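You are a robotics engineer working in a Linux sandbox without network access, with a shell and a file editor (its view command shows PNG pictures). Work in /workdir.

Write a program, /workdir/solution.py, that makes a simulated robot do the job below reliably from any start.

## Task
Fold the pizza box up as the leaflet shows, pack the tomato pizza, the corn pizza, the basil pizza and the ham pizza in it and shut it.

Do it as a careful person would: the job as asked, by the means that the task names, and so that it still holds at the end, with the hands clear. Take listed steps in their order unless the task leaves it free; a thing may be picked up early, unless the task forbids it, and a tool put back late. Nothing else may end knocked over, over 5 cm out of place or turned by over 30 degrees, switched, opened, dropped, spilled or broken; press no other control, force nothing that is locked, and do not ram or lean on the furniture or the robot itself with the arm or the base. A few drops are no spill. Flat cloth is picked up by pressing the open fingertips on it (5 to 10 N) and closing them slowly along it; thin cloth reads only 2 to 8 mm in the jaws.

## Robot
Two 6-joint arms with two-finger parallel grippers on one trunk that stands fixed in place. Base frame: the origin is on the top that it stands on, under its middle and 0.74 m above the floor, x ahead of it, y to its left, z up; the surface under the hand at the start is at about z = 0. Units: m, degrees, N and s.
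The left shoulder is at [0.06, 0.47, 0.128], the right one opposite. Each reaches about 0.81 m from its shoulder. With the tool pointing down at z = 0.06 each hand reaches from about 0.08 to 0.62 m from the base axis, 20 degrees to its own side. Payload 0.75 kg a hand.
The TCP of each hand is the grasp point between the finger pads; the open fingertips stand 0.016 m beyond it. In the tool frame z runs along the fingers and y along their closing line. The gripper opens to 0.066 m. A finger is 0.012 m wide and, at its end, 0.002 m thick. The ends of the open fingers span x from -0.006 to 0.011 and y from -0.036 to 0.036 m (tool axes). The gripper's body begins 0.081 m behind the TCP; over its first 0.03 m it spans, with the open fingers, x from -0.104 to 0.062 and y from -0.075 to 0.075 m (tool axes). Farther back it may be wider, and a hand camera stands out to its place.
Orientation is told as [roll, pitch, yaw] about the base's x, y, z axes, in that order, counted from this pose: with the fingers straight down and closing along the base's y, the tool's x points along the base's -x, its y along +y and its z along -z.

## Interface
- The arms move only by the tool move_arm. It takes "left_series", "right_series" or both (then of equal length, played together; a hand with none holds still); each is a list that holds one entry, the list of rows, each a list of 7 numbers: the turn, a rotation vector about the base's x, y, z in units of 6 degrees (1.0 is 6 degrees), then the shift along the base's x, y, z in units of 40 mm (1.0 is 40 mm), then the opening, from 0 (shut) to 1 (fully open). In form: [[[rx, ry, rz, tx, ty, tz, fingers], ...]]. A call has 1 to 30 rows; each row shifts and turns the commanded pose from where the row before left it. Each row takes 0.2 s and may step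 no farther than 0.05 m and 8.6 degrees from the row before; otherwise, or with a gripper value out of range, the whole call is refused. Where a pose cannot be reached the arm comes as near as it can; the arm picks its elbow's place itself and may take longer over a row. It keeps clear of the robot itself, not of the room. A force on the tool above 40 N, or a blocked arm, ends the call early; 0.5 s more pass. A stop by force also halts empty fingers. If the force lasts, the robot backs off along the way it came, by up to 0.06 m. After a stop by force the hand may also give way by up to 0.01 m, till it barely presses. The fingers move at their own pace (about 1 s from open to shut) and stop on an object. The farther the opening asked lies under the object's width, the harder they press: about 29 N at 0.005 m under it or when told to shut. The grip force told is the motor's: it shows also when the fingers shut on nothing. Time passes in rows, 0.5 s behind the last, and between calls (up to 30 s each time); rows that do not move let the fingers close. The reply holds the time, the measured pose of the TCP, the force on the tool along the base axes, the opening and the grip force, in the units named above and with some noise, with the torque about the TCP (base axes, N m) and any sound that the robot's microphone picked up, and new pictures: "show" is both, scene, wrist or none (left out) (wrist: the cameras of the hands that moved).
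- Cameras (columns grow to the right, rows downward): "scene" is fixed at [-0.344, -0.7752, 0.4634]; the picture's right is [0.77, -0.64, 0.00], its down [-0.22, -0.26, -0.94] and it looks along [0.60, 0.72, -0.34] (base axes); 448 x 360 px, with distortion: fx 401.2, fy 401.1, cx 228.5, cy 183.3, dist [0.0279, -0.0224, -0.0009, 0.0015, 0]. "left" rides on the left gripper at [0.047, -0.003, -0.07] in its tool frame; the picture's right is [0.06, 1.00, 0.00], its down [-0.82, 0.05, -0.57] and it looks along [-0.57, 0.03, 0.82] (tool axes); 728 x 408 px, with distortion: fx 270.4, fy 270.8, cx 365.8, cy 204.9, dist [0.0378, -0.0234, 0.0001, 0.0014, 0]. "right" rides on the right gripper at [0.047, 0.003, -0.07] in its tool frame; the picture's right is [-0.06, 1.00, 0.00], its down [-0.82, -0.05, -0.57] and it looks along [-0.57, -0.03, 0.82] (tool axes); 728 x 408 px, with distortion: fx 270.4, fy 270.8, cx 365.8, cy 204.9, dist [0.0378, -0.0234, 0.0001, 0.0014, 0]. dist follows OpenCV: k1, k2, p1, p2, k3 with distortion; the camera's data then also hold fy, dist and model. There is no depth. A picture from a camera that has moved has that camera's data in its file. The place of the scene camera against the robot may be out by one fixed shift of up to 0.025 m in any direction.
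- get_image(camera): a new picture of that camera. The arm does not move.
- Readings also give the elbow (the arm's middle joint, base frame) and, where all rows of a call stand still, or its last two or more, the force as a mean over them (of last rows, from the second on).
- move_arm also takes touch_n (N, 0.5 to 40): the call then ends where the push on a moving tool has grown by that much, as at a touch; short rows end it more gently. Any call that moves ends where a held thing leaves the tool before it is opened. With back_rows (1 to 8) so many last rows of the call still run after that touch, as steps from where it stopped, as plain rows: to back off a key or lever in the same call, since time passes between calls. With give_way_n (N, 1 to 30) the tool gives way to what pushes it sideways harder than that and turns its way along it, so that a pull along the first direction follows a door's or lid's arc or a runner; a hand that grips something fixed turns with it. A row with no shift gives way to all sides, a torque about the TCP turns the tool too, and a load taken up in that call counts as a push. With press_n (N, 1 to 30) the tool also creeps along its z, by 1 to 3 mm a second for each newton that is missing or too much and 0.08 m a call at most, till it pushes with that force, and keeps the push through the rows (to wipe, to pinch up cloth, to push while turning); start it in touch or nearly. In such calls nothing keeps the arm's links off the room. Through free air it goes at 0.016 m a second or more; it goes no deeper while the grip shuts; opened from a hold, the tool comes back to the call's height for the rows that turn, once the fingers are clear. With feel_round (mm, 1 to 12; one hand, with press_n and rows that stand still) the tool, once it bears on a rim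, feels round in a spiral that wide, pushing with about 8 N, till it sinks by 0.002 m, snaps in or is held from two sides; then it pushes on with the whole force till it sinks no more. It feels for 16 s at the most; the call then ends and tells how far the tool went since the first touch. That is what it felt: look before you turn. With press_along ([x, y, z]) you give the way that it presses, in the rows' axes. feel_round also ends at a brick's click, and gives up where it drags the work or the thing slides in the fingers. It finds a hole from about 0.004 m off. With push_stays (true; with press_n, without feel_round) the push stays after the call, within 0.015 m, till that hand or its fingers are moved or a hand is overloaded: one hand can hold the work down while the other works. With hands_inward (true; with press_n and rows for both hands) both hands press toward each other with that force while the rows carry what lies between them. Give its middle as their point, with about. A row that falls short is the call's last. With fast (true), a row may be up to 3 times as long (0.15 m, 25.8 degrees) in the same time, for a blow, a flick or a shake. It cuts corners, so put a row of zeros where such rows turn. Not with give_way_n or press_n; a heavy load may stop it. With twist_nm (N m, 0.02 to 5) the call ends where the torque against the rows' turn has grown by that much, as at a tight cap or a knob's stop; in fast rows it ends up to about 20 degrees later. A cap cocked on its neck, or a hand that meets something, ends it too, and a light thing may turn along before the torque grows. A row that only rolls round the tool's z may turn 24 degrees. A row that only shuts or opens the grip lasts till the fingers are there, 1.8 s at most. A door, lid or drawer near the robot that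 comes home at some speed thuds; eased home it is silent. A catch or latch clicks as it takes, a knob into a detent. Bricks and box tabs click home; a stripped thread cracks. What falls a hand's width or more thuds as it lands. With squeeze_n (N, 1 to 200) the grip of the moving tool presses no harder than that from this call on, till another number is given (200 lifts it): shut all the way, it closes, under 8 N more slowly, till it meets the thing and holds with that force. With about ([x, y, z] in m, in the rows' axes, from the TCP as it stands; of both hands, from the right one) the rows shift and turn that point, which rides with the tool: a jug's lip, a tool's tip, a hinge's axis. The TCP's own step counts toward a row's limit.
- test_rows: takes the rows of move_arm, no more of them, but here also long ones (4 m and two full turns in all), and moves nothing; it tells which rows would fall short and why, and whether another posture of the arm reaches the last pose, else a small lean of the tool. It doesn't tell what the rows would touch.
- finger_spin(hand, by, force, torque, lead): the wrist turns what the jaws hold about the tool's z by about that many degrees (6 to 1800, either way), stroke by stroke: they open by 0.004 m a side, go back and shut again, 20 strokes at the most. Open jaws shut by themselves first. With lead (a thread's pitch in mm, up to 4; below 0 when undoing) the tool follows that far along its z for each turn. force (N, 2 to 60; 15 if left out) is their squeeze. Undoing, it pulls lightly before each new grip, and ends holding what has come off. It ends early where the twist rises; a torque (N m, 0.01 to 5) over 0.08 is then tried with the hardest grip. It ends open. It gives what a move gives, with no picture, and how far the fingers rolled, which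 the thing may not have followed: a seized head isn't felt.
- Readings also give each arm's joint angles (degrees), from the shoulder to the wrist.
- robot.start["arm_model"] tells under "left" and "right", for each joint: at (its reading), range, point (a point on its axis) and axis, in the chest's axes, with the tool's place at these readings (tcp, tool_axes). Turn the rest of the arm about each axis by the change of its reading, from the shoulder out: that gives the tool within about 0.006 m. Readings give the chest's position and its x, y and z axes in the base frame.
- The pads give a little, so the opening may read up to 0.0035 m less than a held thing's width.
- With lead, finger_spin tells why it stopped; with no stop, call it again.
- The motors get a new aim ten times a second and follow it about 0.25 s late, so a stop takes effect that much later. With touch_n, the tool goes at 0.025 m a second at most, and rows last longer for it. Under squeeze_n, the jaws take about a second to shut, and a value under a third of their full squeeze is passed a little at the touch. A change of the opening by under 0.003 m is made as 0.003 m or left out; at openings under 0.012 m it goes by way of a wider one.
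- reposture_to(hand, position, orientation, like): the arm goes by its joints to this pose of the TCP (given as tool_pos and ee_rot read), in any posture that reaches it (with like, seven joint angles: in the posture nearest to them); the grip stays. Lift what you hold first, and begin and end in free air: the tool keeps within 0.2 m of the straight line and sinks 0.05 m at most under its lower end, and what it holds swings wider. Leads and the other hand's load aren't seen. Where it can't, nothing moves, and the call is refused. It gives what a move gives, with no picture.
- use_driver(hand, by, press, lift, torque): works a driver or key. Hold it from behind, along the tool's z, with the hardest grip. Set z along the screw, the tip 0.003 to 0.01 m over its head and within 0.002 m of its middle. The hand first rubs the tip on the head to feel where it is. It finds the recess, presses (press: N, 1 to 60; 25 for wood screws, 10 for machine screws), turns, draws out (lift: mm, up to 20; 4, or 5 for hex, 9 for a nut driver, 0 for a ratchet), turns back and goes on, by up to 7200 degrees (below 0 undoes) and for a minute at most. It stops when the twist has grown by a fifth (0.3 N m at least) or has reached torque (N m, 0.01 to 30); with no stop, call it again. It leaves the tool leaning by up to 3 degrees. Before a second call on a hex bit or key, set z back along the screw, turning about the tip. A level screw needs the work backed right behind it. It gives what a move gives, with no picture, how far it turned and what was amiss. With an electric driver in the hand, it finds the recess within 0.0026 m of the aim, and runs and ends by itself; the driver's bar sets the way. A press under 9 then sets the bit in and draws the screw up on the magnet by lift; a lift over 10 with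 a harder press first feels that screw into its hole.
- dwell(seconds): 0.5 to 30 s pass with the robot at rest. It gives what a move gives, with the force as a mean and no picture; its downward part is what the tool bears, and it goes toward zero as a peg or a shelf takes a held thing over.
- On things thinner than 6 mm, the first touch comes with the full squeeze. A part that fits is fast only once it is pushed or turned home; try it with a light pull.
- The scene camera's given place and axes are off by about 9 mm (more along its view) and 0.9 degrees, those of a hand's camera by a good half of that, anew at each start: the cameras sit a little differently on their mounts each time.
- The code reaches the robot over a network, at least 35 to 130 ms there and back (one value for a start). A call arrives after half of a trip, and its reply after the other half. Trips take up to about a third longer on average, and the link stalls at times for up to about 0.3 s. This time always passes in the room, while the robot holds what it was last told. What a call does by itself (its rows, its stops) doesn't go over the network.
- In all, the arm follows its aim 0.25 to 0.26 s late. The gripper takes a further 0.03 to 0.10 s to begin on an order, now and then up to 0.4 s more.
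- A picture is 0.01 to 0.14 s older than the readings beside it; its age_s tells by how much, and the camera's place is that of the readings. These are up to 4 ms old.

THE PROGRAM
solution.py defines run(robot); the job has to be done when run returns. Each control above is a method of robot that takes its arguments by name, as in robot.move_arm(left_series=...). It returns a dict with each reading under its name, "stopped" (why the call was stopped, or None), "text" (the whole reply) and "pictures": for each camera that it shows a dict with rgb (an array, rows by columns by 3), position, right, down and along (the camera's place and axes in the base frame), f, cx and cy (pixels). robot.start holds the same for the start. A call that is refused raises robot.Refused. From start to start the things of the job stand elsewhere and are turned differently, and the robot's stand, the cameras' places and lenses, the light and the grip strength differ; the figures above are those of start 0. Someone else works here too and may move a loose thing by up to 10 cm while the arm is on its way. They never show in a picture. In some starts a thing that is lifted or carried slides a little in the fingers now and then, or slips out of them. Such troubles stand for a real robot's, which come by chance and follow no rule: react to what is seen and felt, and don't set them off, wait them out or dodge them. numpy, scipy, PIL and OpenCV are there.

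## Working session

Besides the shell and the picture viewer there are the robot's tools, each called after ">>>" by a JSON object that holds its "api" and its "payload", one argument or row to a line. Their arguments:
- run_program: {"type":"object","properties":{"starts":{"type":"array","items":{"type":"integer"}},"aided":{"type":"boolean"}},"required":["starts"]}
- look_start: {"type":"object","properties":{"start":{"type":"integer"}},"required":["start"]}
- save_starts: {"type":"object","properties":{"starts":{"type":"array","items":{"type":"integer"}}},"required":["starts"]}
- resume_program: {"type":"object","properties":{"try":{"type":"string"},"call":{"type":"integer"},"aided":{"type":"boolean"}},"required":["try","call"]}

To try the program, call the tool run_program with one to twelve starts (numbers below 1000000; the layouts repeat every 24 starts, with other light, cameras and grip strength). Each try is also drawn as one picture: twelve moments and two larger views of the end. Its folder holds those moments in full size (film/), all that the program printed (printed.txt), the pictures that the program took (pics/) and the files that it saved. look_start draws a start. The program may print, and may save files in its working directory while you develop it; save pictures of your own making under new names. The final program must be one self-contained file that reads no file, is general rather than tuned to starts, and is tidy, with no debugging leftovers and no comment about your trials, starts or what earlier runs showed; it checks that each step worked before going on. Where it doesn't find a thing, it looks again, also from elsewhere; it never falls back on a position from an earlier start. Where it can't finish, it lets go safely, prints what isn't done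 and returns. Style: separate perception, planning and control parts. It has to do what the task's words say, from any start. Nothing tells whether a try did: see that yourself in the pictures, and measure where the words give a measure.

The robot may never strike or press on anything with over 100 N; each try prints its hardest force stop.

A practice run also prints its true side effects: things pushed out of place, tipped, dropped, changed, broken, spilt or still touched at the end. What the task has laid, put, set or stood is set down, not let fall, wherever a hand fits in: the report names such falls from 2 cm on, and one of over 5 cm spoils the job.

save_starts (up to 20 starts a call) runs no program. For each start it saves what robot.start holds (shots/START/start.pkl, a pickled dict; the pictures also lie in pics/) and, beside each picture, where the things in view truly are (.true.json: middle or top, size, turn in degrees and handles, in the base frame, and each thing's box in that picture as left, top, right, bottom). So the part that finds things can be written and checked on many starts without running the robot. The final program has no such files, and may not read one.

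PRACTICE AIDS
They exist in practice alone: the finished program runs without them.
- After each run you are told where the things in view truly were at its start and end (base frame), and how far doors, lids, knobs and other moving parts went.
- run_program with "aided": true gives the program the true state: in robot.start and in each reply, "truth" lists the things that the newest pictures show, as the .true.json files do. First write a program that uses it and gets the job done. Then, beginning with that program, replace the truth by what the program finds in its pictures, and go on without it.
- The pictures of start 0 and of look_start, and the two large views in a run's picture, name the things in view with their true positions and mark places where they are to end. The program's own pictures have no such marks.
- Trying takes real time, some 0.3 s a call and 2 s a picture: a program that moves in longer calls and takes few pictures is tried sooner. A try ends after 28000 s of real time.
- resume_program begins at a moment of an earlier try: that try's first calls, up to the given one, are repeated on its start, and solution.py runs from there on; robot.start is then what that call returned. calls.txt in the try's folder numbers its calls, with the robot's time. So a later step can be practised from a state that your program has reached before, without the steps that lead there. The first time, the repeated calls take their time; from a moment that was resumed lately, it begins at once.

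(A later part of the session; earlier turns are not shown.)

```bash
cd /workdir && cat src/d_control.py src/e_bench.py
```

```text
# =============================================================== control

class Aim:
    """A place for the fingertips: pose, opening, and a push that acts lever along the closing line."""

    def __init__(self, position, axes, opening, push=(0, 0, 0), lever=0.0):
        self.position = np.array(position, float)
        self.axes = axes
        self.opening = opening
        self.push = np.array(push, float)
        self.lever = lever

    @property
    def firm(self):
        return np.linalg.norm(self.push) >= 3

    def but(self, **changes):
        return Aim(**{**vars(self), **changes})

    def shifted(self, shift):
        return self.but(position=self.position + shift)

    def at_height(self, z):
        return self.shifted((z - self.position[2]) * UP)

    def toward(self, other, share):
        mix = lambda a, b: a + (b - a) * share
        return Aim(mix(self.position, other.position), rot(rotvec(other.axes @ self.axes.T) * share) @ self.axes,
                   mix(self.opening, other.opening), mix(self.push, other.push), mix(self.lever, other.lever))


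class Hand:
    """One arm: its readings, its commanded pose, and the feed-forward for its soft joints."""

    FULL = 0.066
    PLAY = np.radians([0.37, 0.55, 0.47, 0.2, 0.17, 0.33])       # lag that friction causes
    SAG = np.radians([0.0, 0.15, 0.14, 1.0, 0.5, 0.0])          # per N m of the arm's weight
    MOST_BIAS = np.radians([1.5, 1.2, 1.2, 3.0, 2.5, 2.0])
    STIFFNESS = np.array([135.0, 245.0, 228.0, 50.0, 95.0, 25.0])

    def __init__(self, name, start):
        self.name = name
        self.model = ArmModel(start["arm_model"][name], np.array(start["chest position"]))
        self.mount = None       # the camera's pose from the fingertips
        self.white = None       # the colour in which the camera shows the table
        self.bias = np.zeros(6)
        self.lean = np.zeros(6)
        self.read(start)
        self.commanded = self.model.chain(self.q)[:2]
        self.was_halted = True
        self.aim, self.aim_q = Aim(*self.pose(), self.opening), self.q

    def read(self, reply):
        get = lambda key: np.array(reply[f"{self.name}_{key}"], float)
        coarse = np.radians(get("joint angles"))[ArmModel.JOINTS]
        self.q, ok = self.model.solve(get("tool_pos"), from_rpy(get("ee_rot")), coarse)
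        if not ok or np.abs(self.q - coarse).max() > 0.01:
            self.q = coarse
        self.opening = float(get("gripper_width"))
        self.force = get("wrist_force")
        self.grip = float(get("finger_force"))

    def pose(self):
        return self.model.tip(self.q)

    def tips(self, toward):
        """The two fingertips, the one that lies toward this direction last."""
        position, axes = self.pose()
        half = axes[:, 1] * np.sign(axes[:, 1] @ toward) * self.opening / 2
        return position - half, position + half

    def miss(self):
        return self.pose()[0] - self.aim.position

    def within_reach(self, aim):
        """The aim, drawn toward the shoulder till the arm reaches it with a little to spare."""
        inward = unit((self.model.shoulder - aim.position) * [1, 1, 0]) * 15 * MM
        for steps in range(12):
            if self.model.posture(aim.position + (steps - 1) * inward, aim.axes) is not None:
                return aim.shifted(steps * inward)
        return aim

    def correct(self, correction):
        """Takes new corrections of the arm, and restates the aim with them."""
        self.model.correction = correction
        position, axes = self.model.tip(self.aim_q)
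        self.aim = self.aim.but(position=position, axes=axes)

    def halted(self):
        """After a stop the robot holds the hand where it stands."""
        self.was_halted = True
        self.commanded = self.model.chain(self.q - self.SAG * self.model.weight_torque(self.q))[:2]

    def learn(self, share=1.0):
        """Puts what the joints miss into the feed-forward; a joint that has to turn back takes up its play."""
        miss = self.aim_q - self.q
        self.bias = np.clip(self.bias + share * miss, -self.MOST_BIAS, self.MOST_BIAS)
        self.lean = np.where(np.abs(miss) > np.radians(0.08), np.sign(miss), self.lean)

    def strain(self, q, aim):
        """How far the joints' command must lie ahead for the aim's push."""
        return self.model.force_torque(q, aim.push, aim.lever) / self.STIFFNESS

    def rows(self, aims):
        """Rows of move_arm for a series of close aims; advances the commanded pose.

        In free air a joint keeps its lag; against something firm it lags only while it turns."""
        rows, q, lean, (position, axes) = [], self.aim_q, self.lean, self.commanded
        for aim in aims:
            new_q, ok = self.model.reach(aim.position, aim.axes, q)
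            if not ok:
                raise Unfinished(f"the {self.name} hand cannot reach {aim.position.round(3)}")
            kept = 0.0 if aim.firm else lean
            lean, q = np.clip(kept + (new_q - q) / np.radians(0.15), -1, 1), new_q
            ahead = self.PLAY * lean - self.SAG * self.model.weight_torque(q) + self.bias + self.strain(q, aim)
            p, m, _, _ = self.model.chain(q + ahead)
            spin, shift = np.degrees(rotvec(m @ axes.T)), p - position
            spin *= min(1.0, 8.5 / (np.linalg.norm(spin) + 1e-9))
            shift *= min(1.0, 0.049 / (np.linalg.norm(shift) + 1e-9))
            position, axes = position + shift, rot(np.radians(spin)) @ axes
            rows.append([*map(float, spin / 6), *map(float, shift / 0.04),
                         float(np.clip(aim.opening / self.FULL, 0, 1))])
        return rows, (aims[-1], q, lean, (position, axes))

    def commit(self, state):
        self.aim, self.aim_q, self.lean, self.commanded = state


def spaced(start, aims, step, degrees):
    """The way through the aims, cut into rows no longer than step and degrees."""
    series = []
    for aim in aims:
        far = max(np.linalg.norm(aim.position - start.position) / step,
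                  np.degrees(np.linalg.norm(rotvec(aim.axes @ start.axes.T))) / degrees,
                  abs(aim.opening - start.opening) / 0.015,
                  np.linalg.norm(aim.push - start.push) / 3)
        count = max(1, int(np.ceil(far - 1e-6)))
        series += [start.toward(aim, (k + 1) / count) for k in range(count)]
        start = aim
    return series


class Arms:
    """Moves the hands and takes their pictures."""

    def __init__(self, robot):
        self.robot = robot
        self.hands = {name: Hand(name, robot.start) for name in ("left", "right")}
        self.clicks = 0

    def call(self, control, **arguments):
        """Calls a control of the robot and takes in its readings."""
        try:
            reply = getattr(self.robot, control)(**arguments)
        except self.robot.Refused as refusal:
            raise Unfinished(f"{control} was refused: {refusal}") from refusal
        for hand in self.hands.values() if control not in ("get_image", "test_rows") else ():
            hand.read(reply)
        self.clicks += reply["text"].count("click")
        return reply

    def restart(self, hand, q):
        """Sends a hand in free air to these joint angles, which makes its commanded pose known."""
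        position, axes = hand.model.chain(q)[:2]
        self.call("reposture_to", hand=hand.name, position=[float(v) for v in position],
                  orientation=[float(v) for v in to_rpy(axes)], like=[float(v) for v in np.insert(np.degrees(q), 2, 0)])
        hand.commanded, hand.was_halted = (position, axes), False
        hand.aim, hand.aim_q, hand.bias = Aim(*hand.pose(), hand.aim.opening), hand.q, np.zeros(6)

    def allows(self, hand, *aims):
        """Whether the robot would let a hand go through these aims, as it keeps clear of itself."""
        postures = [hand.aim_q] + [hand.model.posture(aim.position, aim.axes) for aim in aims]
        if any(q is None for q in postures):
            return False
        poses = [hand.model.chain(first + (last - first) * share)[:2]
                 for first, last in zip(postures, postures[1:]) for share in (0.25, 0.5, 0.75, 1)]
        rows = [[*map(float, np.degrees(rotvec(axes @ before[1].T)) / 6), *map(float, (position - before[0]) / 0.04), 1]
                for before, (position, axes) in zip([hand.commanded] + poses, poses)]
        return "short by" not in self.call("test_rows", **{f"{hand.name}_series": [rows]})["text"]

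    def move(self, ways, step=0.03, degrees=6.5, **options):
        """Takes each hand of {hand: [aims]} through its aims, the hands together."""
        series = {hand: spaced(hand.aim, aims, step, degrees) for hand, aims in ways.items()}
        count, first = max(len(aims) + aims[-1].firm for aims in series.values()), 0
        while first < count:
            parts = {hand: (aims + aims[-1:] * count)[first:min(first + 30, count)] for hand, aims in series.items()}
            rows = {f"{hand.name}_series": [hand.rows(aims)[0]] for hand, aims in parts.items()}
            reply = self.call("move_arm", **rows, **options)
            short = [float(gap) for gap in re.findall(r"short by ([\d.]+) m", reply["text"])]
            stopped = reply["stopped"] or ("out of reach" if max(short, default=0) > 3 * MM else "")
            row = re.search(r"row (\d+)", stopped)
            done = int(row[1]) if row else 30
            for hand, aims in parts.items():
                hand.commit(hand.rows(aims[:max(done, 1)])[1])
            for hand in self.hands.values() if stopped else ():
                hand.halted()
                series.setdefault(hand, [hand.aim])
            if stopped and "left the tool" not in stopped:
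                raise Stopped(stopped)
            first += max(done - bool(stopped), 1)

    def go(self, hand, *aims, **options):
        self.move({hand: list(aims)}, **options)

    def track(self, hand, *aims, rows=3, **options):
        """Goes through the aims in short calls, and after each makes up for what the load has bent the arm."""
        series = spaced(hand.aim, aims, 4 * MM, 4.0)
        for first in range(0, len(series), rows):
            self.go(hand, *series[first:first + rows], **options)
            hand.learn(0.7)

    def travel(self, hand, goal, height):
        """Takes a hand through free air: up to this height, across with the wrist unwinding, and down."""
        raised = lambda aim: aim.but(push=(0, 0, 0)).at_height(max(height, aim.position[2]))
        if hand.was_halted:
            self.go(hand, raised(hand.aim))
            self.restart(hand, hand.q)
        hand.bias = np.zeros(6)
        start, end, model = raised(hand.aim), raised(goal), hand.model
        first, last = model.reach(start.position, start.axes, hand.aim_q)[0], model.posture(end.position, end.axes)
        if last is None:
            raise Unfinished(f"the {hand.name} hand cannot reach {end.position.round(3)}")
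        across = []
        for share in np.linspace(0, 1, int(np.abs(last - first).max() / np.radians(15)) + 2)[1:-1]:
            q = first + (last - first) * share
            position, axes = model.tip(q)
            aim = start.toward(end, share).but(axes=axes)
            across.append(aim if model.reach(aim.position, axes, q)[1] else aim.but(position=position))
        self.go(hand, start, *across, end, goal)

    def settle(self, hand, within=1.0 * MM, tries=3):
        """Corrects a hand in free air by its readings."""
        for _ in range(tries):
            turned = np.linalg.norm(rotvec(hand.pose()[1] @ hand.aim.axes.T))
            near = np.linalg.norm(hand.miss()) < within and turned < np.radians(0.5)
            hand.learn()
            if near:
                break
            self.go(hand, hand.aim)

    def dwell(self, seconds):
        self.call("dwell", seconds=seconds)

    def picture(self, name):
        return self.call("get_image", camera=name)["pictures"][name]


# =============================================================== planning: the hands at the box

DOWN = (0, 0, -1)
SIDES = {"near": -1, "far": 1}


def cos(degrees):
    return np.cos(np.radians(degrees))


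def sin(degrees):
    return np.sin(np.radians(degrees))


def sweep(first, last, step):
    """Values from first to last, both included, no more than step apart."""
    return np.linspace(first, last, int(np.ceil(abs(last - first) / step)) + 1)


class Bench:
    """The two hands at the box. Places are in mm and, like directions, in the box's frame."""

    CLEAR = 0.11        # height of the fingertips at which a hand crosses over the box's walls
    MAST = 0.068        # radius of the mast's foot, with some room to spare

    def __init__(self, robot):
        self.arms = Arms(robot)
        self.world = World(self.arms.hands)
        self.lid_hand = self.front_hand = None
        self.lid_side = 0       # sign of the base's y toward the lid

    # ---- places

    def way(self, direction):
        return self.world.frame()[1] @ np.array(direction, float)

    def local(self, position):
        origin, axes = self.world.frame()
        return (position - origin) @ axes / MM

    def aim(self, place, fingers, camera, opening=66, push=(0, 0, 0)):
        return Aim(self.world.frame()[0] + self.way(place) * MM, tool_axes(self.way(fingers), self.way(camera)),
                   opening * MM, self.way(push))

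    def panel(self, name, folds=None):
        """Matrix and shift of a panel, with some creases at other angles than they have now."""
        angles = [np.radians((folds or {}).get(crease, self.world.angle(crease))) for crease in Box.NAMES]
        mats, shifts = panel_poses(angles, (np.zeros(3), np.eye(3)))
        return mats[Box.NAMES.index(name)], shifts[Box.NAMES.index(name)] / MM

    def on_panel(self, name, flat, folds=None):
        mat, shift = self.panel(name, folds)
        return mat @ flat + shift

    def side(self, hand):
        """Sign of the box's y toward a hand's shoulder."""
        return 1 if hand is self.lid_hand else -1

    # ---- moves in free air

    def travel(self, hand, goal, height=0.0):
        self.arms.travel(hand, goal, max(self.CLEAR, height))

    def park(self, hand, height=0.0):
        side = np.sign(hand.model.shoulder[1])
        self.travel(hand, Aim([0.24, 0.36 * side, 0.25], tool_axes(DOWN, [-0.3, side, 0]), Hand.FULL), height)

    def let_go(self, hand):
        """Takes the load off a hand wherever it is, opens it a little and draws it back along its fingers."""
        position, axes = hand.pose()
        free = Aim(position, axes, min(Hand.FULL, hand.opening + 12 * MM))
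        hand.aim, hand.aim_q, hand.bias = free.but(opening=hand.aim.opening), hand.q, np.zeros(6)
        back = unit(UP - axes[:, 2]) * max(20 * MM, self.CLEAR - position[2])
        self.arms.go(hand, free, free, free.shifted(back), step=0.012)

    def clear_hands(self):
        """After a mishap both hands let go, part and draw back, as far as they can."""
        hands = list(self.arms.hands.values())
        for hand in hands:
            with suppress(Unfinished):
                self.let_go(hand)
        for hand in hands:
            with suppress(Unfinished):
                if hand.pose()[0][2] > 0.09:
                    self.arms.go(hand, hand.aim.shifted([0, 0.05 * np.sign(hand.model.shoulder[1]), 0]))
        for height in (0.22, 0.22, 0.0):
            for hand in hands[:]:
                with suppress(Unfinished):
                    self.park(hand, height)
                    hands.remove(hand)
        self.world.loosen(10 * MM, 4)

    # ---- looking

    def look(self, hand, wary=False):
        return self.world.observe(hand, self.arms.picture(hand.name), wary)

    def look_from(self, hand, spot, height=0.0, wary=False):
        self.travel(hand, hand.within_reach(spot), height)
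        return self.look(hand, wary)

    def vantage(self, x, y, camera, high=135):
        """A pose from which the camera looks steeply down."""
        return self.aim((x, y, high), 0.3 * np.array(camera) + DOWN, camera)

    def overview(self, hand, out=130, high=170):
        return self.vantage(0, out * self.side(hand), (0, self.side(hand), 0), high)

    def inspect(self, hand, spot, height=0.0):
        """Looks at the box from a spot that goes with it; goes after the box if it has moved.

        Where a look fails, the hand looks from higher up and then from beside the spot."""
        failed = 0
        for _ in range(7):
            goal, aside = spot(), self.way((8 * failed * (-1) ** failed, 0, 8 * failed)) * MM
            if not self.look_from(hand, goal.shifted(aside), height, wary=failed > 1):
                wider = self.overview(hand, 130, 170).shifted(2 * aside)
                self.look_from(hand, wider, max(0.17, height), wary=failed > 0)
                failed += 1
            elif np.linalg.norm(spot().position - goal.position) < 25 * MM:
                return
        raise Unfinished("the box is not to be seen")

    def judge(self, hand, spot, likely, other, odds, height=0.0):
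        """Of two guesses at some creases believes the likely one, unless a look favours the other by these odds."""
        world = self.world
        self.travel(hand, hand.within_reach(spot), height)
        picture = self.arms.picture(hand.name)
        kept = odds * world.rate(hand, picture, likely) >= world.rate(hand, picture, other)
        world.believe(likely if kept else other)
        return kept

    def find_box(self):
        """Finds the flat blank, and with it where the cameras and the fingertips truly are."""
        self.world.loosen(0.03, 8, self.rough_place())
        self.lid_side = np.sign(np.sin(self.world.place[2]))
        self.lid_hand, self.front_hand = list(self.arms.hands.values())[::int(self.lid_side)]
        for hand in (self.lid_hand, self.front_hand):
            side = self.side(hand)
            self.find_camera(hand)
            self.inspect(hand, lambda: self.overview(hand))
            for x, lean, camera in ((0.19, 0.1, (-1, 1)), (0.21, -0.2, (1, 0.6))):
                y = self.lid_side * side
                spot = Aim([x, self.world.place[1] + 0.11 * y, 0.12],
                           tool_axes([lean, 0, -1], [camera[0], camera[1] * y, 0]), Hand.FULL)
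                self.look_from(hand, spot)
            self.park(hand)

    def rough_place(self):
        """Both hands look over the table, from elsewhere if need be, till one place of the blank stands out."""
        for x, y, z in ((0.2, 0.26, 0.2), (0.22, 0.18, 0.25), (0.16, 0.34, 0.28)):
            views = []
            for hand in self.arms.hands.values():
                side = np.sign(hand.model.shoulder[1])
                hand.aim = hand.aim.but(opening=Hand.FULL)
                self.arms.restart(hand, hand.model.posture(np.array([x, y * side, z]), from_rpy([0, 20, -70 * side])))
                picture = self.arms.picture(hand.name)
                hand.white = table_colour(picture)
                views.append(View(picture, hand.white))
            finds = [[search_place(view, [0.2, 0.08 * side, side * np.pi / 2], self.world.angles, 0.12, 42)
                      for view in views] for side in (1, -1)]
            worse, better = sorted(finds, key=lambda find: find[0][1] + find[1][1])
            place, score = max(better, key=lambda find: find[1])
            if score > 15 and score > 1.3 * max(find[1] for find in worse):
                return place
        raise Unfinished("the flat box is not to be seen")

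    def find_camera(self, hand):
        """Measures how a hand's camera sits, by the outline of the fingers against the card."""
        best = 0
        for out in (110, 150, 70):
            spot, shots = hand.within_reach(self.overview(hand, out, 130)), []
            self.travel(hand, spot)
            for opening in (Hand.FULL / 2, Hand.FULL):
                self.arms.go(hand, *[spot.but(opening=opening)] * 4)
                view, (position, axes) = View(self.arms.picture(hand.name), hand.white), hand.pose()
                mount = (shots[0][0].position, shots[0][0].axes) if shots else ((view.position - position) @ axes,
                                                                              axes.T @ view.axes)
                shots.append((view.at(*mount), hand.opening))
            mount, quality = fit_mount(shots)
            if quality > best:
                hand.mount, best = mount, quality
            if best > 0.7:
                return
        if best < 0.4:
            raise Unfinished(f"the {hand.name} camera does not show its fingers")

    # ---- holding and moving the box

    @staticmethod
    def holds_card(hand):
        return hand.opening > 0.9 * MM

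    def hold(self, hand, y, newtons=20):
        """Presses the box's bottom down with both fingertips."""
        side = self.side(hand)
        touch = self.aim((0, y, 3), (0, -0.55 * side, -1), (0, side, 0))
        self.travel(hand, touch.shifted(10 * MM * UP))
        self.arms.go(hand, touch, touch.but(push=-newtons * UP), step=0.005)

    def unhold(self, hand):
        free = hand.aim.but(push=(0, 0, 0))
        self.arms.go(hand, free, free.at_height(self.CLEAR))

    def place_box(self, side, x, y):
        """Carries the box by a side wall till it stands square at this place (y counts toward the lid)."""
        hand, goal = self.lid_hand, np.array([x, y * self.lid_side, np.pi / 2 * self.lid_side])
        for attempt in range(4):
            self.inspect(hand, lambda: self.vantage(60 * SIDES[side], 110, (0, 1, 0)))
            miss = np.abs(self.world.place - goal)
            if miss[:2].max() < (7 + 2 * attempt) * MM and miss[2] < np.radians(3 + attempt):
                return
            self.carry(hand, f"{side} wall", goal)
        raise Unfinished("the box does not stay where it is put")

    def way_round_mast(self, goal):
        """Places that lead the box to the goal while its near front ear, which may stand out, clears the mast."""
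        ear, places = self.on_panel("near front ear", (-112, -149, 0)) * MM, []
        for place in np.linspace(self.world.place, goal, 6):
            origin, axes = box_frame(place)
            tip = (origin + axes @ ear) * [1, 1, 0]
            places.append(place + unit(tip) * max(0, self.MAST - np.linalg.norm(tip)))
        return places + [goal]

    def carry(self, hand, wall, goal):
        arms, world, place = self.arms, self.world, self.world.place
        grip = self.aim(self.on_panel(wall, (105 * np.sign(Box.PANELS[wall][1][0]), 20, 1.5)), DOWN, (0, 1, 0), 0)

        def with_box_at(x, y, heading):
            spin = rot(UP * (heading - place[2]))
            return grip.but(position=spin @ (grip.position - [*place[:2], 0]) + [x, y, 0], axes=spin @ grip.axes)
        self.travel(hand, grip.but(opening=50 * MM))
        arms.go(hand, grip, grip, squeeze_n=200)
        if self.holds_card(hand):
            before, way = hand.pose(), [grip] + [with_box_at(*stop) for stop in self.way_round_mast(goal)]
            arms.go(hand, *[aim.shifted(4 * MM * UP) for aim in way], way[-1], step=0.01, degrees=3)
            position, axes = hand.pose()
            turned = rotvec(axes @ before[1].T)[2]
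            middle = position + rot(UP * turned) @ ([*place[:2], 0] - before[0])
            world.loosen(0, 0, [*middle[:2], place[2] + turned])
        free = hand.aim.but(opening=50 * MM)
        arms.go(hand, free, free.shifted(60 * MM * UP))
        world.loosen(5 * MM, 2)
        world.expect(wall, world.angle(wall), 4)
```

```bash
cd /workdir && cat src/f_fold.py src/g_front.py
```

```text
# =============================================================== planning: folding

class Fold(NamedTuple):
    """How a panel that lies flat on the table is creased."""
    crease: str
    edge: tuple         # flat place of the edge that the outer finger catches
    camera: tuple       # side on which the hand's camera stands
    along: float        # where the hand works, along the crease toward the camera
    vantage: tuple      # where the hand looks at the standing panel
    enough: float       # degrees at which the panel has to come to rest
    bend: float         # degrees to which it is bent for that, as card springs back
    room: float = 25    # how far inside the crease a low panel may be pinned without folding the next crease


FOLDS = {fold.crease: fold for fold in (
    Fold("near wall", (-136.5, 0), (0, 1, 0), 20, (-60, 110), 87, 158),
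    Fold("far wall", (136.5, 0), (0, 1, 0), 20, (60, 110), 87, 158),
    Fold("inner wall", (0, -198), (-1, 0, 0), 0, (0, -120), 75, 148, 9),
    Fold("lid flap", (0, 356.5), (1, 0, 0), 30, (45, 290), 73, 134),
    Fold("far wing", (123.7, 230), (0, 1, 0), 0, (55, 280), 84, 151),
    Fold("near wing", (-123.7, 230), (0, 1, 0), 0, (-55, 280), 84, 151),
)}


class Stroke:
    """One fingertip pins the card inside a crease; the other draws the panel up as the hand rolls and closes."""

    ROLL = 41           # degrees; the card clings to a finger that leans further

    def __init__(self, bench, fold, bend, press):
        self.bench, self.hand, self.fold, self.bend, self.press = bench, bench.lid_hand, fold, bend, press
        _, middle, outward, _ = Box.PANELS[fold.crease]
        self.out = np.array([*outward, 0.0])
        self.hinge = np.array([*middle, 3.0]) + np.array(fold.camera) * fold.along
        edge = bench.on_panel(fold.crease, (*fold.edge, 1.5)) - self.hinge
        reach, self.rise = edge @ self.out, (edge[2] + 1.5) * (edge[2] > 3)
        self.radius = np.hypot(reach, self.rise)
        self.flat = self.rise < 0.24 * reach
        self.steep = self.rise > self.radius - 25
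        self.inset = min(61 - reach, 15 if self.flat else self.radius - 8, np.inf if self.steep else fold.room)

    def at(self, roll, opening, under=0, press=None, pull=0):
        """The inner fingertip at its place; under is how much narrower than that the fingers are told to be."""
        across, press = self.out * cos(roll) + UP * sin(roll), self.press if press is None else press
        aim = self.bench.aim(self.hinge - self.out * self.inset + across * opening / 2,
                             self.out * sin(roll) - UP * cos(roll), self.fold.camera,
                             max(0, opening - under), -press * UP - pull * self.out)
        return aim.but(lever=-opening / 2 * MM * np.sign(aim.axes[:, 1] @ self.bench.way(across)))

    def span(self, roll):
        """The opening at which the outer fingertip stays at the panel's edge."""
        return self.inset * cos(roll) + np.sqrt(max(0, self.radius ** 2 - (self.rise + self.inset * sin(roll)) ** 2))

    def last_opening(self):
        """The opening at which the rolled hand has bent the panel fully."""
        inset = max(3, self.inset - self.slip())
        return (inset * sin(self.bend) + 1.5 * cos(self.bend) + 1.5) / sin(self.bend - self.ROLL)

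    def run(self):
        """A low panel is only drawn up: closing on it would jam its edge."""
        self.set_down()
        if self.flat:
            self.catch_edge()
        else:
            self.draw_up()
        if self.steep:
            self.close()
        self.bench.arms.dwell(8)
        self.release()

    def set_down(self):
        bench, arms, hand = self.bench, self.bench.arms, self.hand
        over = self.at(0, 66, press=0)
        bench.travel(hand, over.shifted(bench.way(self.out * 6 + UP * 8) * MM))
        arms.settle(hand)
        arms.go(hand, over.shifted(6 * MM * UP), over, self.at(0, 66, press=7), step=0.004)
        if self.rise > 2.5 or hand.tips(bench.way(self.out))[0][2] < hand.tips(bench.way(self.out))[1][2] + 2 * MM:
            bench.world.touched(hand, hand.aim.lever, Box.CARD)

    def catch_edge(self):
        """The outer fingertip comes along the table and bites the cut edge."""
        arms, hand, opening = self.bench.arms, self.hand, self.span(0)
        first = -np.degrees(3.2 / opening)
        arms.go(hand, self.at(0, 66), self.at(first, 66), *[self.at(first, opening, 1)] * 2, squeeze_n=16)
        arms.go(hand, *[self.at(first, opening, 8, pull=7)] * 2)
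        slack = hand.opening / MM - opening
        arms.go(hand, *[self.at(roll, self.span(roll) + slack, 12 + max(0, slack), pull=7 * (roll < 30))
                        for roll in (*np.arange(first + 1, 18, 1.5), *sweep(18, self.ROLL, 2))])

    def draw_up(self):
        arms, hand, opening = self.bench.arms, self.hand, self.span(0)
        arms.go(hand, *[self.at(0, 66)] * 2, *[self.at(0, opening, 1)] * 2, squeeze_n=10 if self.steep else 7)
        arms.go(hand, *[self.at(0, opening, 8)] * 2)
        for before, roll in zip((0, 12, 24), (12, 24, self.ROLL)):
            opening = max(self.last_opening(), hand.opening / MM + max(-6, self.span(roll) - self.span(before)))
            arms.go(hand, self.at(roll, opening, min(6, opening - self.last_opening())), degrees=3)

    def slip(self):
        """How far the pinning fingertip has slid toward the crease."""
        tip = self.bench.local(self.hand.tips(self.bench.way(self.out))[0])
        return self.inset + (tip - self.hinge) @ self.out

    def close(self):
        hand, before = self.hand, np.inf
        while self.last_opening() + 1 < hand.opening / MM < before - 0.7:
            before, end = hand.opening / MM, self.last_opening()
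            opening = max(end, before - 2)
            self.bench.arms.go(hand, self.at(self.ROLL, opening, min(6, opening - end)), squeeze_n=13)

    def release(self):
        """Opens with the card still pinned, so that the panel does not push the box away as it springs back."""
        hand, opening = self.hand, min(62, self.hand.opening / MM) + 3.5
        self.inset -= self.slip()
        hand.aim = hand.aim.but(opening=opening * MM)
        free = self.at(self.ROLL - 5, 66, press=0)
        self.bench.arms.go(hand, *[self.at(self.ROLL, wider, press=12) for wider in sweep(opening, 66, 3)],
                           self.at(self.ROLL, 66, press=0), free,
                           free.shifted(self.bench.way(UP * 30 + self.out * 4) * MM),
                           free.shifted(70 * MM * UP))


def crease(bench, name):
    """Strokes a panel up till it is seen to rest far enough; a low panel shows its angle only from above its edge."""
    fold, hand, world = FOLDS[name], bench.lid_hand, bench.world
    bend, press, outward = fold.bend, 24, np.array(Box.PANELS[name][2])
    spot = lambda: bench.vantage(*(fold.vantage + 50 * outward * (world.angle(name) < 50)), fold.camera)
    for _ in range(14):
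        bench.inspect(hand, spot)
        angle = world.angle(name)
        if angle >= fold.enough:
            return
        bend = min(bend + 3 * (angle > 70), 170)
        stroke = Stroke(bench, fold, bend, press)
        try:
            stroke.run()
        except Stopped:
            press = max(press - 3, 15)
            bench.let_go(hand)
        world.loosen(7 * MM, 2)
        world.expect(name, *((min(0.62 * (bend - 8), angle + 40), 30) if stroke.steep else (angle + 15, 15)))
        for ear in Box.NAMES if angle > 60 else ():     # the table bends the ears of a wall that is bent far
            if Box.PANELS[ear][0] == name and ear.endswith("ear"):
                world.expect(ear, -15, 10)
    raise Unfinished(f"the {name} does not stay up")


def fold_side_walls(bench):
    """The near wall goes first where the mast leaves room for it; the box is then carried to where both are free."""
    room = np.linalg.norm((bench.local(np.zeros(3)) - [-108, FOLDS["near wall"].along, 0])[:2])
    first, second = ("near", "far") if room >= 128 else ("far", "near")
    crease(bench, f"{first} wall")
    bench.place_box(first, 0.185 + 0.007 * SIDES[first], 0.115)
    crease(bench, f"{second} wall")


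def turn_ear(bench, hand, side, end):
    """Takes an ear loosely between the fingers from above and turns it in; tells whether it came along."""
    arms, world, ear, wall = bench.arms, bench.world, f"{side} {end} ear", f"{side} wall"
    outward = np.array([*Box.PANELS[ear][2], 0])
    flat = np.array([116.5 * SIDES[side], 0, 1.5]) + outward * (129 if end == "front" else 126)

    def at(angle, opening, lean=91):
        along = bench.panel(ear, {ear: angle, wall: 90})[0] @ outward
        off_mast = np.array([np.interp(angle, [-30, 45], [0.2, 0]), 0, 0]) + np.interp(angle, [45, 120], [0, 0.12]) * along
        return bench.aim(bench.on_panel(ear, flat, {ear: angle, wall: lean}),
                         DOWN - off_mast * (ear == "near front ear"), along, opening)
    first, bend, rest = world.angle(ear), 153, 94
    if first < 30:
        first = np.clip(first, -30, -15)
    around = at(first, 44, world.angle(wall))
    bench.travel(hand, around.shifted(35 * MM * UP))
    arms.go(hand, around, at(first, 5), step=0.01)
    arms.go(hand, *[at(angle, 5) for angle in sweep(first, bend, 6)])
    arms.dwell(7)
    arms.go(hand, at(bend, 0), at(bend, 0), squeeze_n=12)
    turned = bench.holds_card(hand)
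    arms.go(hand, *[at(bend, 9)] * 2, *[at(angle, 9) for angle in sweep(bend - 5, rest, 6)],
            at(rest, 24), at(rest, 24).shifted(70 * MM * UP))
    world.expect(ear, *((90, 3) if turned else (-15, 25)))
    world.expect(wall, world.angle(wall) - 2, 3)
    world.loosen(2 * MM, 1)
    return turned


def fold_ears(bench, end):
    """One hand holds the box down while the other turns both ears at one end in."""
    hand, holder = (bench.front_hand, bench.lid_hand)[::1 if end == "front" else -1]
    way = bench.side(hand)
    bench.inspect(holder, lambda: bench.overview(holder, 100, 130))
    bench.hold(holder, 60 if end == "front" else -30)
    for side in ("far", "near"):
        ear = f"{side} {end} ear"
        if bench.world.angle(ear) > 75:
            continue
        bench.world.expect(ear, bench.world.angle(ear), 10)
        for _ in range(3):
            bench.inspect(hand, lambda: bench.vantage(50 * SIDES[side], 150 * way, (0, way, 0)))
            if turn_ear(bench, hand, side, end):
                break
        else:
            raise Unfinished(f"the {ear} is not caught")
    bench.inspect(hand, lambda: bench.vantage(0, 150 * way, (0, way, 0)))
    bench.park(hand)
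    bench.unhold(holder)
    bench.park(holder)


def fold_front_ears(bench):
    bench.place_box("far", 0.195, 0.115)
    fold_ears(bench, "front")


def fold_back_ears(bench):
    bench.place_box("far", 0.195, 0.025)
    fold_ears(bench, "back")


def crease_inner_wall(bench):
    crease(bench, "inner wall")


def crease_lid(bench):
    for name in ("lid flap", "far wing", "near wing"):
        crease(bench, name)
    bench.place_box("far", 0.195, 0.025)


class FrontWall:
    """The front hand raises the front wall and rolls the inner wall over the ears; the lid hand seats its tabs."""

    ALONG = 48          # where along the wall the front hand works
    ROLL = 33           # degrees by which that hand is rolled as it raises the wall
    BACKING = 35        # height at which its outer fingertip backs the wall
    HINGE = np.array([-91.5, 1.5])
    HELD = {"front wall": (89, 2), "wall top": (90, 2), "inner wall": (89, 2)}
    SPRUNG = {"front wall": (47, 4), "wall top": (12, 5.5), "inner wall": (75, 5)}

    def __init__(self, bench):
        self.bench, self.arms, self.hand = bench, bench.arms, bench.front_hand

    def at(self, outer, roll, opening, push=(0, 0)):
        """The outer fingertip at this y and z, with the closing line rolled up toward the lid."""
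        middle = outer + opening / 2 * np.array([cos(roll), sin(roll)])
        return self.bench.aim((self.ALONG, *middle), (0, sin(roll), -cos(roll)), (-1, 0, 0), opening, (0, *push))

    def lifted(self, angle, opening, back=0):
        """The fingers on both sides of the standing inner wall, with the front wall this far off the table."""
        lean = 0.35 * angle
        fingers = np.array([0, -sin(lean), -cos(lean)])
        folds = {"front wall": angle, "wall top": 0, "inner wall": 90 + lean - angle}
        return self.bench.aim(self.bench.on_panel("inner wall", (0, -178, 1.5), folds) - back * fingers,
                              fingers, (-1, 0, 0), opening)

    def raised(self, angle, newtons=2.5):
        """The outer finger bears the wall at this angle, first by its top corner and then by its face."""
        up, out = np.array([-cos(angle), sin(angle)]), np.array([-sin(angle), -cos(angle)])
        across = np.array([cos(self.ROLL), sin(self.ROLL)])
        face = self.HINGE + (self.BACKING - 1.5) * up + 1.5 * out
        corner = self.HINGE + 58.5 * up + 1.5 * out
        return self.at(face + across * min(0, (corner - face) @ across), self.ROLL, 66, -out * newtons)

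    def rolled(self, angle):
        """The inner fingertip bears on the inner wall, which slopes down into the box by this angle."""
        top = np.interp(angle, [52, 70, 90], [0, 45, 90])
        crease = np.array([-91.5 + 7 * sin(top), 51.5 + 7 * cos(top)])
        inner = crease + 36 * np.array([cos(angle), -sin(angle)]) + 1.5 * np.array([sin(angle), cos(angle)])
        outer = np.array([-93, min(self.BACKING + np.interp(angle, [-20, 10], [8, 0]), inner[1])])
        span = inner - outer
        push = np.interp(angle, [0, 15], [2.5, 0]), -np.interp(angle, [0, 10, 50, 90], [0, 2.5, 2.5, 0])
        return self.at(outer, np.degrees(np.arctan2(span[1], span[0])), np.hypot(*span), push)

    def pinch(self, z, opening=0, newtons=0):
        return self.at(np.array([-87.5 - opening / 2, z]), 0, opening, (0, -newtons))

    def top(self, z, newtons=0, back=0):
        """The lid hand's shut fingers on the wall's top; they lean to keep clear of the other hand."""
        return self.bench.aim((-60, back - 85.5, z), (0.22, -0.2, -1), (0, 1, 0), 3, -newtons * UP)

    def lookout(self):
        return self.bench.vantage(0, -170, (0, -1, 0), 150)

    def see(self):
        self.bench.inspect(self.hand, self.lookout)

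    def stands(self):
        """Whether the wall is seen to stay up once the hands have left it."""
        self.bench.world.loosen(5 * MM, 2)
        self.bench.judge(self.hand, self.lookout(), self.HELD, self.SPRUNG, 1.4)
        self.see()
        self.bench.park(self.hand)
        return self.bench.world.angle("front wall") > 80

    def prise(self):
        """Lifts the front wall by the inner wall, till it rests high enough for a finger to pass under it."""
        arms, hand, world = self.arms, self.hand, self.bench.world
        for bend in (42, 46, 50):
            angle = world.angle("front wall")
            if angle >= 14:
                return
            self.bench.travel(hand, self.lifted(angle, 50, 35))
            arms.go(hand, self.lifted(angle, 50), step=0.01)
            arms.go(hand, self.lifted(angle, 0), self.lifted(angle, 0), squeeze_n=20)
            if self.bench.holds_card(hand):
                arms.go(hand, *[self.lifted(up, 0) for up in sweep(angle, bend, 3)])
                arms.dwell(8)
                arms.go(hand, *[self.lifted(down, 0) for down in sweep(bend, 22, 3)])
            free = hand.aim.but(opening=50 * MM)
            arms.go(hand, free, free.shifted(-0.04 * free.axes[:, 2]), step=0.012)
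            world.expect("front wall", 20, 10)
            world.expect("inner wall", world.angle("inner wall"), 5)
            self.see()
        raise Unfinished("the front wall does not stay off the table")

    def stand_up(self):
        angle = self.bench.world.angle("front wall")
        start = self.raised(angle, 0).shifted(self.bench.way((0, -6, 0)) * MM)
        self.bench.travel(self.hand, start.shifted(-0.09 * start.axes[:, 2]))
        self.arms.go(self.hand, start.shifted(-0.02 * start.axes[:, 2]), start, step=0.012)
        self.arms.track(self.hand, *[self.raised(a) for a in sweep(angle, 90, 4)], *[self.raised(90)] * 3, rows=4)

    def roll_over(self):
        arms, hand = self.arms, self.hand
        over_edge = self.at(np.array([-93, self.BACKING + 8]), 41, 66, (2.5, 0))
        arms.track(hand, over_edge, *[self.rolled(angle) for angle in sweep(-21, 60, 3)], squeeze_n=15)
        hand.bias *= 0.5
        arms.go(hand, self.pinch(24, 0, 6), squeeze_n=13)
        arms.go(hand, self.pinch(12, 0, 10), step=0.004)
        arms.go(hand, self.pinch(12), self.pinch(12), squeeze_n=20)
        arms.go(hand, self.pinch(12), squeeze_n=12)

    def seat_tabs(self):
        """A pinch at the wall's foot brings the tabs over their slots; as it opens, the push on top sends them deeper."""
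        arms, hand, presser = self.arms, self.hand, self.bench.lid_hand
        self.bench.unhold(presser)
        self.bench.travel(presser, self.top(100, back=60))
        arms.go(presser, self.top(78, back=15), self.top(64))
        arms.settle(presser)
        arms.go(presser, self.top(57), self.top(55, 12), self.top(53, 24), step=0.004)
        arms.go(hand, self.pinch(10, 0, 8), self.pinch(7, 0, 10), step=0.003)
        for attempt in range(6):
            arms.go(hand, *[self.pinch(8, 0, 4)] * 3, squeeze_n=200 if attempt else 22)
            arms.go(hand, *[self.pinch(8, 14)] * 3)
            arms.go(presser, self.top(53, 25 + attempt))
        arms.go(hand, self.pinch(9, 20), squeeze_n=200)
        arms.dwell(6)

    def leave(self):
        """The front hand goes back the way it came, which frees it whether the wall holds or not."""
        arms, hand, presser = self.arms, self.hand, self.bench.lid_hand
        arms.go(presser, self.top(56), self.top(78, back=15), self.top(110, back=100))
        back = [self.rolled(angle) for angle in sweep(60, 0, 10)] + [self.raised(angle) for angle in (90, 70, 45)]
        back = [aim.but(push=(0, 0, 0), opening=min(Hand.FULL, aim.opening + 6 * MM)) for aim in back]
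        arms.go(hand, *back, back[-1].shifted(-0.09 * back[-1].axes[:, 2]), step=0.012)


def roll_front_wall(bench):
    """Done when the wall stays up and both tabs have clicked; a wall that stays up in silence is pressed once more."""
    wall, world = FrontWall(bench), bench.world
    for attempt in range(4):
        if world.angle("front wall") > 40 and wall.stands() and (bench.arms.clicks >= 2 or attempt > 1):
            for name in ("near wall", "far wall", "near front ear", "far front ear", *wall.HELD):
                world.expect(name, 89.5, 1)
            return
        bench.place_box("far", 0.195, 0.085)
        bench.hold(bench.lid_hand, 60)
        wall.see()
        wall.prise()
        wall.stand_up()
        world.believe(wall.SPRUNG)
        wall.roll_over()
        wall.seat_tabs()
        wall.leave()
    raise Unfinished("the front wall's tabs do not hold")
```

```bash
cd /workdir && cat src/h_lid.py src/i_pack.py src/z_run.py
```

```text
# =============================================================== planning: the lid

class Lid:
    """The lid hand pushes the lid from behind; the front hand steadies the box and tucks the flap in."""

    FACE = 20.6         # degrees by which the fingers' pushing face slopes from the tool's axis
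    LENGTH = 174.5
    SHUT = {"back wall": (88, 1.5), "lid": (91, 3), "lid flap": (88, 2)}
    SPRUNG = {"back wall": (48, 8), "lid": (56, 5), "lid flap": (80, 5)}

    def __init__(self, bench):
        self.bench, self.arms, self.world = bench, bench.arms, bench.world
        self.hand, self.helper = bench.lid_hand, bench.front_hand

    def lookout(self):
        return self.bench.aim((0, 250, 235), (0, -0.1, -1), (0, 1, 0))

    def on_flap(self, angle, opening, back=0):
        """The fingers on both sides of the flap, with the lid this far off the table."""
        lean, lid = 0.6 * angle, min(angle / 2, 10)
        fingers = np.array([0, sin(lean), -cos(lean)])
        folds = {"back wall": angle - lid, "lid": lid, "lid flap": self.world.angle("lid flap") - angle + lean}
        return self.bench.aim(self.bench.on_panel("lid flap", (18, 334.7, 1.5), folds) - back * fingers,
                              fingers, (1, 0, 0), opening)

    def behind(self, wall, lid, newtons=0):
        """The fingers bear the lid by its corner while it is low, and from the upright on at its middle."""
        angle, folds = wall + lid, {"back wall": wall, "lid": lid}
        tilt, along = np.interp(angle, [40, 65], [30, 45]), np.interp(angle, [72, 98], [155, 85])
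        if angle < 90 - tilt + self.FACE:
            face = np.array([0, -sin(tilt - self.FACE), -cos(tilt - self.FACE)])
            place = self.bench.on_panel("lid", (0, 141.5 + self.LENGTH, 0), folds) + face * (self.LENGTH - along)
            place += [0, 5 * cos(tilt), -5 * sin(tilt)]
        else:
            place = self.bench.on_panel("lid", (0, 141.5 + along, np.interp(angle, [65, 120], [-4.5, 0])), folds)
        aside = np.interp(angle, [25, 60], [55, 0])     # keeps the wrist off its own shoulder
        return self.bench.aim(place + [aside, 0, 0], (0, -sin(tilt), -cos(tilt)), (0, 1, 0), 50, -newtons * UP)

    def guide(self, y, over=0, newtons=0):
        """The front hand's fingers at the front wall's top, as a steep slide for the flap that ends at this y."""
        return self.bench.aim((0, y - 2.7, 54.5 + over), (0, sin(35), -cos(35)), (0, -1, 0), 50, -newtons * UP)

    def lift(self):
        arms, hand = self.arms, self.hand
        self.bench.travel(hand, self.on_flap(0, 40, 30), 0.15)
        arms.go(hand, self.on_flap(0, 40), step=0.01)
        arms.settle(hand)
        arms.go(hand, self.on_flap(0, 0), self.on_flap(0, 0), squeeze_n=20)
        if self.bench.holds_card(hand):
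            arms.go(hand, *[self.on_flap(angle, 0) for angle in sweep(0, 55, 2.5)])
            arms.dwell(8)
            arms.go(hand, *[self.on_flap(angle, 0) for angle in sweep(55, 25, 3)])
        free = hand.aim.but(opening=40 * MM)
        arms.go(hand, free, free.shifted(-0.05 * free.axes[:, 2]), step=0.012)

    def push_up(self, last):
        """Stands the back wall up and takes the lid on to this angle."""
        wall, lid = max(8, self.world.angle("back wall") - 4), max(0, self.world.angle("lid"))
        start = self.behind(wall, lid)
        self.bench.travel(self.hand, start.shifted(self.bench.way((0, 20, 10 * (wall + lid > 90))) * MM), 0.23)
        self.arms.go(self.hand, start, step=0.01)
        self.arms.go(self.hand, *[self.behind(angle, lid) for angle in sweep(wall, 90, 3)],
                     *[self.behind(90, angle) for angle in sweep(lid, max(lid, last), 2.5)])

    def let_back(self, now, wall, lid):
        """Follows the lid as it springs back from this angle to its rest."""
        way = [self.behind(90 + (wall - 90) * share, now + (lid - now) * share) for share in sweep(0, 1, 0.06)]
        self.arms.go(self.hand, *way, way[-1].shifted(self.bench.way((0, 25, 10)) * MM))

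    def see(self, wall, lid, doubt):
        self.world.loosen(4 * MM, 1.5)
        self.world.believe({"back wall": (wall, doubt), "lid": (lid, 5)})
        self.bench.inspect(self.hand, self.lookout, 0.23)

    def steady(self):
        """The front hand presses on the front wall's top."""
        self.bench.travel(self.helper, self.guide(-81, 8))
        self.arms.settle(self.helper)
        self.arms.go(self.helper, self.guide(-81), self.guide(-81, 0, 9), step=0.004)

    def tuck_flap(self):
        """The flap is pushed in by its edge and slides down the fingers, behind the front wall."""
        arms, world, hand, helper = self.arms, self.world, self.hand, self.helper
        arms.go(helper, self.guide(-81), self.guide(-81, 7), self.guide(-81, 7), self.guide(-108, 7))
        for inward in (-79.5, -77.5, -75.5):
            arms.go(hand, self.behind(90, 60), *[self.behind(90, lid) for lid in sweep(60, 68, 2)])
            down = [self.behind(90, lid) for lid in sweep(68, 81, 1)]
            arms.track(helper, self.guide(-108, 3), self.guide(-82, 3))
            world.loosen(4 * MM, 1)
            world.believe({"back wall": (88, 4), "lid": (70, 4), "lid flap": (96, 4)})
            self.bench.look(helper)
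            arms.track(helper, *[self.guide(inward, 3)] * 4, rows=2)
            arms.go(helper, self.guide(inward, 0, 5), step=0.002)
            arms.go(hand, *down)
            arms.go(helper, self.guide(inward - 1), self.guide(inward - 3, 5), self.guide(-108, 7), step=0.008)
            if hand.miss()[2] < 7.5 * MM:
                break
        arms.go(helper, self.guide(-135, 30))
        return hand.miss()[2] < 7.5 * MM

    def press_home(self):
        arms, hand = self.arms, self.hand
        arms.go(hand, *[self.behind(90, lid) for lid in range(82, 88)], self.behind(90, 90, 7), degrees=1)
        arms.dwell(20)
        arms.go(hand, self.behind(90, 90), self.behind(90, 90).shifted(15 * MM * UP), step=0.002)
        arms.go(hand, hand.aim.shifted(self.bench.way((0, 30, 75)) * MM), step=0.01)

    def stays_shut(self):
        """Whether the lid is seen to lie level, once it has had the time to spring back."""
        bench, world = self.bench, self.world
        self.arms.dwell(10)
        world.loosen(4 * MM, 1.5)
        if bench.judge(self.hand, self.lookout(), self.SHUT, self.SPRUNG, 3, 0.23):
            for hand in (self.hand, self.helper):
                if bench.look_from(hand, bench.overview(hand, 150, 170), 0.17):
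                    return world.angle("back wall") + world.angle("lid") > 173
        return False


def raise_back_wall(bench):
    lid, world = Lid(bench), bench.world
    bench.inspect(bench.front_hand, lambda: bench.overview(bench.front_hand, 100, 130))
    bench.hold(bench.front_hand, -30)
    lid.see(0, 0, 1)
    for _ in range(4):
        if world.angle("back wall") < 9:
            lid.lift()
            lid.see(15, 2, 10)
        else:
            lid.push_up(18)
            bench.arms.dwell(8)
            lid.let_back(18, 38, 3)
            lid.see(38, 3, 12)
        if world.angle("back wall") > 28:
            bench.unhold(bench.front_hand)
            return
    raise Unfinished("the back wall does not stay up")


def shut_lid(bench):
    lid, world = Lid(bench), bench.world
    for _ in range(3):
        if world.angle("lid") > 40 and lid.stays_shut():
            bench.park(bench.front_hand)
            bench.park(bench.lid_hand)
            return
        bench.inspect(bench.lid_hand, lid.lookout, 0.23)
        bench.inspect(bench.front_hand, lambda: bench.overview(bench.front_hand, 130, 130))
        lid.steady()
        lid.push_up(55)
        world.believe(lid.SPRUNG)
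        if lid.tuck_flap():
            lid.press_home()
        else:
            lid.let_back(81, 48, 50)
    raise Unfinished("the lid does not stay shut")


# =============================================================== planning: packing

# Each pizza's place in the box, and the side of the hand's camera as it is set down. In this pinwheel
# the fingers always have room beside the pizzas that are already there.
SLOTS = {"tomato": ((-27, 41), (0, -1, 0)), "corn": ((41, 27), (1, 0, 0)),
         "basil": ((27, -40), (0, -1, 0)), "ham": ((-41, -27), (-1, 0, 0))}


class Packer:
    """The front hand takes the pizzas to the box, while the lid hand keeps the box in view."""

    SQUEEZE = 3.5       # N; a pizza keeps a dent from twice that
    BOARD = 12 * MM
    BITE = 11 * MM      # how far the fingertips go below a pizza's top
    OVER = 85 * MM      # height of the fingertips for a close look

    def __init__(self, bench):
        self.bench, self.arms, self.hand = bench, bench.arms, bench.front_hand
        self.seen = {}

    def view_from(self, aim):
        self.arms.travel(self.hand, self.hand.within_reach(aim), self.OVER)
        self.arms.settle(self.hand, 2 * MM, 1)
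        return self.bench.world.view(self.hand, self.arms.picture(self.hand.name))

    def slot(self, name, grip):
        """The hand with a pizza at its place in the box, leaning as it did in the grip."""
        (x, y), camera = SLOTS[name]
        fingers = grip.axes[2, 0] * np.array(camera) + grip.axes[2, 2] * UP
        return self.bench.aim((x, y, (Box.CARD + Pizza.HEIGHT - self.BITE) / MM + 1), fingers, camera, 30)

    def in_box(self, pizza):
        return np.abs(self.bench.local(pizza.middle)[:2]).max() < 85

    def room(self, name, pizza, camera):
        """The least room, up to 10 mm, that the open hand has when it takes a pizza with its camera on this side."""
        closing, gaps = np.cross(UP, camera), [10 * MM]
        for side in (1, -1):
            gaps += [other.gap(pizza.middle + side * 39 * MM * closing) - 6 * MM
                     for kind, other in self.seen.items() if kind != name]
            x, y, _ = self.bench.local(pizza.middle + side * 55 * MM * closing)
            gaps.append((max(abs(x) - 88, abs(y) - 93) * (-1 if self.in_box(pizza) else 1) - 5) * MM)
        gaps.append(np.linalg.norm((pizza.middle - 108 * MM * camera)[:2]) - 90 * MM)
        return min(gaps)

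    def grip(self, name, pizza):
        """The open hand round a pizza, turned for the most room and otherwise for the least twist of the wrist.

        It leans where the arm's own shoulder is in its way."""
        model, choices = self.hand.model, []
        ground = Box.CARD if self.in_box(pizza) else self.BOARD if pizza.middle[2] > 23 * MM else 0
        place = np.array([*pizza.middle[:2], ground + Pizza.HEIGHT - self.BITE])
        for quarter in range(4):
            camera = turn(UP, pizza.heading + 90 * quarter)[:, 0]
            for lean in (0, 9, 18):
                aim = Aim(place, tool_axes(sin(lean) * camera - cos(lean) * UP, camera), Hand.FULL)
                q = model.posture(aim.position, aim.axes)
                if q is not None and abs(q[5]) < np.radians(160):
                    choices.append((self.room(name, pizza, camera) - (abs(q[5]) + lean / 4) * MM, aim))
        spare = 5 * MM * unit(model.shoulder - place) * [1, 1, -1]
        for _, aim in sorted(choices, key=lambda choice: -choice[0]):
            if self.arms.allows(self.hand, aim.at_height(self.OVER), aim.shifted(spare)):
                return aim
        raise Unfinished(f"the {name} pizza is out of reach")

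    def survey(self, name):
        """Looks for a pizza over the board, round it and in the box, and notes the others on the way."""
        side = -self.bench.lid_side
        for x, y in ((0.14, 0.29), (0.14, 0.2), (0.19, 0.06), (0.06, 0.3), (0.25, 0.3), (0.14, 0.37), (0.26, 0.17)):
            view = self.view_from(Aim([x, y * side, 0.17], tool_axes([0, 0.15 * side, -1], [0, side, 0]), Hand.FULL))
            found = {kind: find_pizza(view, kind, [x, (y - 0.04) * side], 0.16) for kind in SLOTS}
            self.seen.update({kind: pizza for kind, pizza in found.items() if pizza and kind not in self.seen})
            if name in self.seen:
                return
        raise Unfinished(f"the {name} pizza is not to be seen")

    def find(self, name):
        """Brings the hand above a pizza, till a look from there shows it right below; gives the pizza and the grip."""
        for _ in range(6):
            if name not in self.seen:
                self.survey(name)
            aim = self.grip(name, self.seen[name])
            pizza = find_pizza(self.view_from(aim.at_height(self.OVER)), name, self.seen.pop(name).middle, 0.12)
            if pizza:
                self.seen[name] = pizza
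                grip = self.grip(name, pizza)
                if np.linalg.norm((grip.position - aim.position)[:2]) < 8 * MM and grip.axes[:, 1] @ aim.axes[:, 1] > cos(8):
                    return pizza, grip
        raise Unfinished(f"the {name} pizza is not to be seen from close by")

    def holds(self):
        return 40 * MM < self.hand.opening < 58 * MM

    def pick(self, grip):
        arms, hand = self.arms, self.hand
        arms.go(hand, grip.shifted((self.BITE + 10 * MM) * UP))
        arms.settle(hand)
        arms.go(hand, grip, grip, step=0.006)
        arms.go(hand, *[grip.but(opening=30 * MM)] * 4, squeeze_n=self.SQUEEZE)

    def put(self, name, grip, from_box):
        """Carries the pizza low to the box and over its wall, and sets it down; gives up if it has slipped out."""
        arms, hand, bench = self.arms, self.hand, self.bench
        if self.holds():
            arms.go(hand, hand.aim.at_height((72 if from_box else 46) * MM), step=0.01)
        if self.holds() and not from_box:
            before = self.slot(name, grip).shifted(bench.way((0, -140 - SLOTS[name][0][1], 0)) * MM)
            arms.travel(hand, before.at_height(46 * MM), 46 * MM)
        if self.holds():
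            bench.look(bench.lid_hand)
            arms.travel(hand, self.slot(name, grip).at_height(72 * MM), 72 * MM)
            arms.settle(hand)
        if self.holds():
            arms.go(hand, self.slot(name, grip).at_height(34 * MM), step=0.01)
            arms.settle(hand)
            arms.go(hand, *[self.slot(name, grip)] * 2, step=0.005)
            self.seen[name] = Pizza(hand.pose()[0] + self.BITE * UP, np.degrees(bench.world.place[2]))

    def release(self):
        arms, hand = self.arms, self.hand
        hand.aim = hand.aim.but(opening=61 * MM)
        arms.go(hand, *[hand.aim] * 3)
        arms.go(hand, hand.aim.at_height(self.OVER), step=0.01)

    def is_packed(self, name, pizza):
        turned = (pizza.heading - np.degrees(self.bench.world.place[2]) + 45) % 90 - 45
        return np.abs(self.bench.local(pizza.middle)[:2] - SLOTS[name][0]).max() + 0.5 * abs(turned) < 8

    def pack(self, name):
        for _ in range(5):
            pizza, grip = self.find(name)
            if self.is_packed(name, pizza):
                return
            self.pick(grip)
            try:
                self.put(name, grip, self.in_box(pizza))
            except Unfinished:      # back to where it lay, so that it is not let fall
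                self.arms.travel(self.hand, grip.but(opening=30 * MM), 72 * MM)
            self.release()
        raise Unfinished(f"the {name} pizza does not get to its place")


def pack_pizzas(bench):
    packer = Packer(bench)
    for name in SLOTS:
        packer.pack(name)


# =============================================================== the job

STEPS = (
    ("find the box", Bench.find_box),
    ("fold the side walls", fold_side_walls),
    ("fold the front ears", fold_front_ears),
    ("crease the inner wall", crease_inner_wall),
    ("roll the front wall over", roll_front_wall),
    ("fold the back ears", fold_back_ears),
    ("crease the lid's flap and wings", crease_lid),
    ("raise the back wall", raise_back_wall),
    ("pack the pizzas", pack_pizzas),
    ("shut the lid", shut_lid),
)


def run(robot):
    bench = Bench(robot)
    for number, (_, step) in enumerate(STEPS):
        for _ in range(3):
            try:
                step(bench)
                break
            except (Unfinished, ValueError, cv2.error) as trouble:
                reason = trouble
                bench.clear_hands()
        else:
            print(f"Stopped, because {reason}. Not done: {', '.join(what for what, _ in STEPS[number:])}.")
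            return
    print("The box is folded, holds the four pizzas and is shut.")
```

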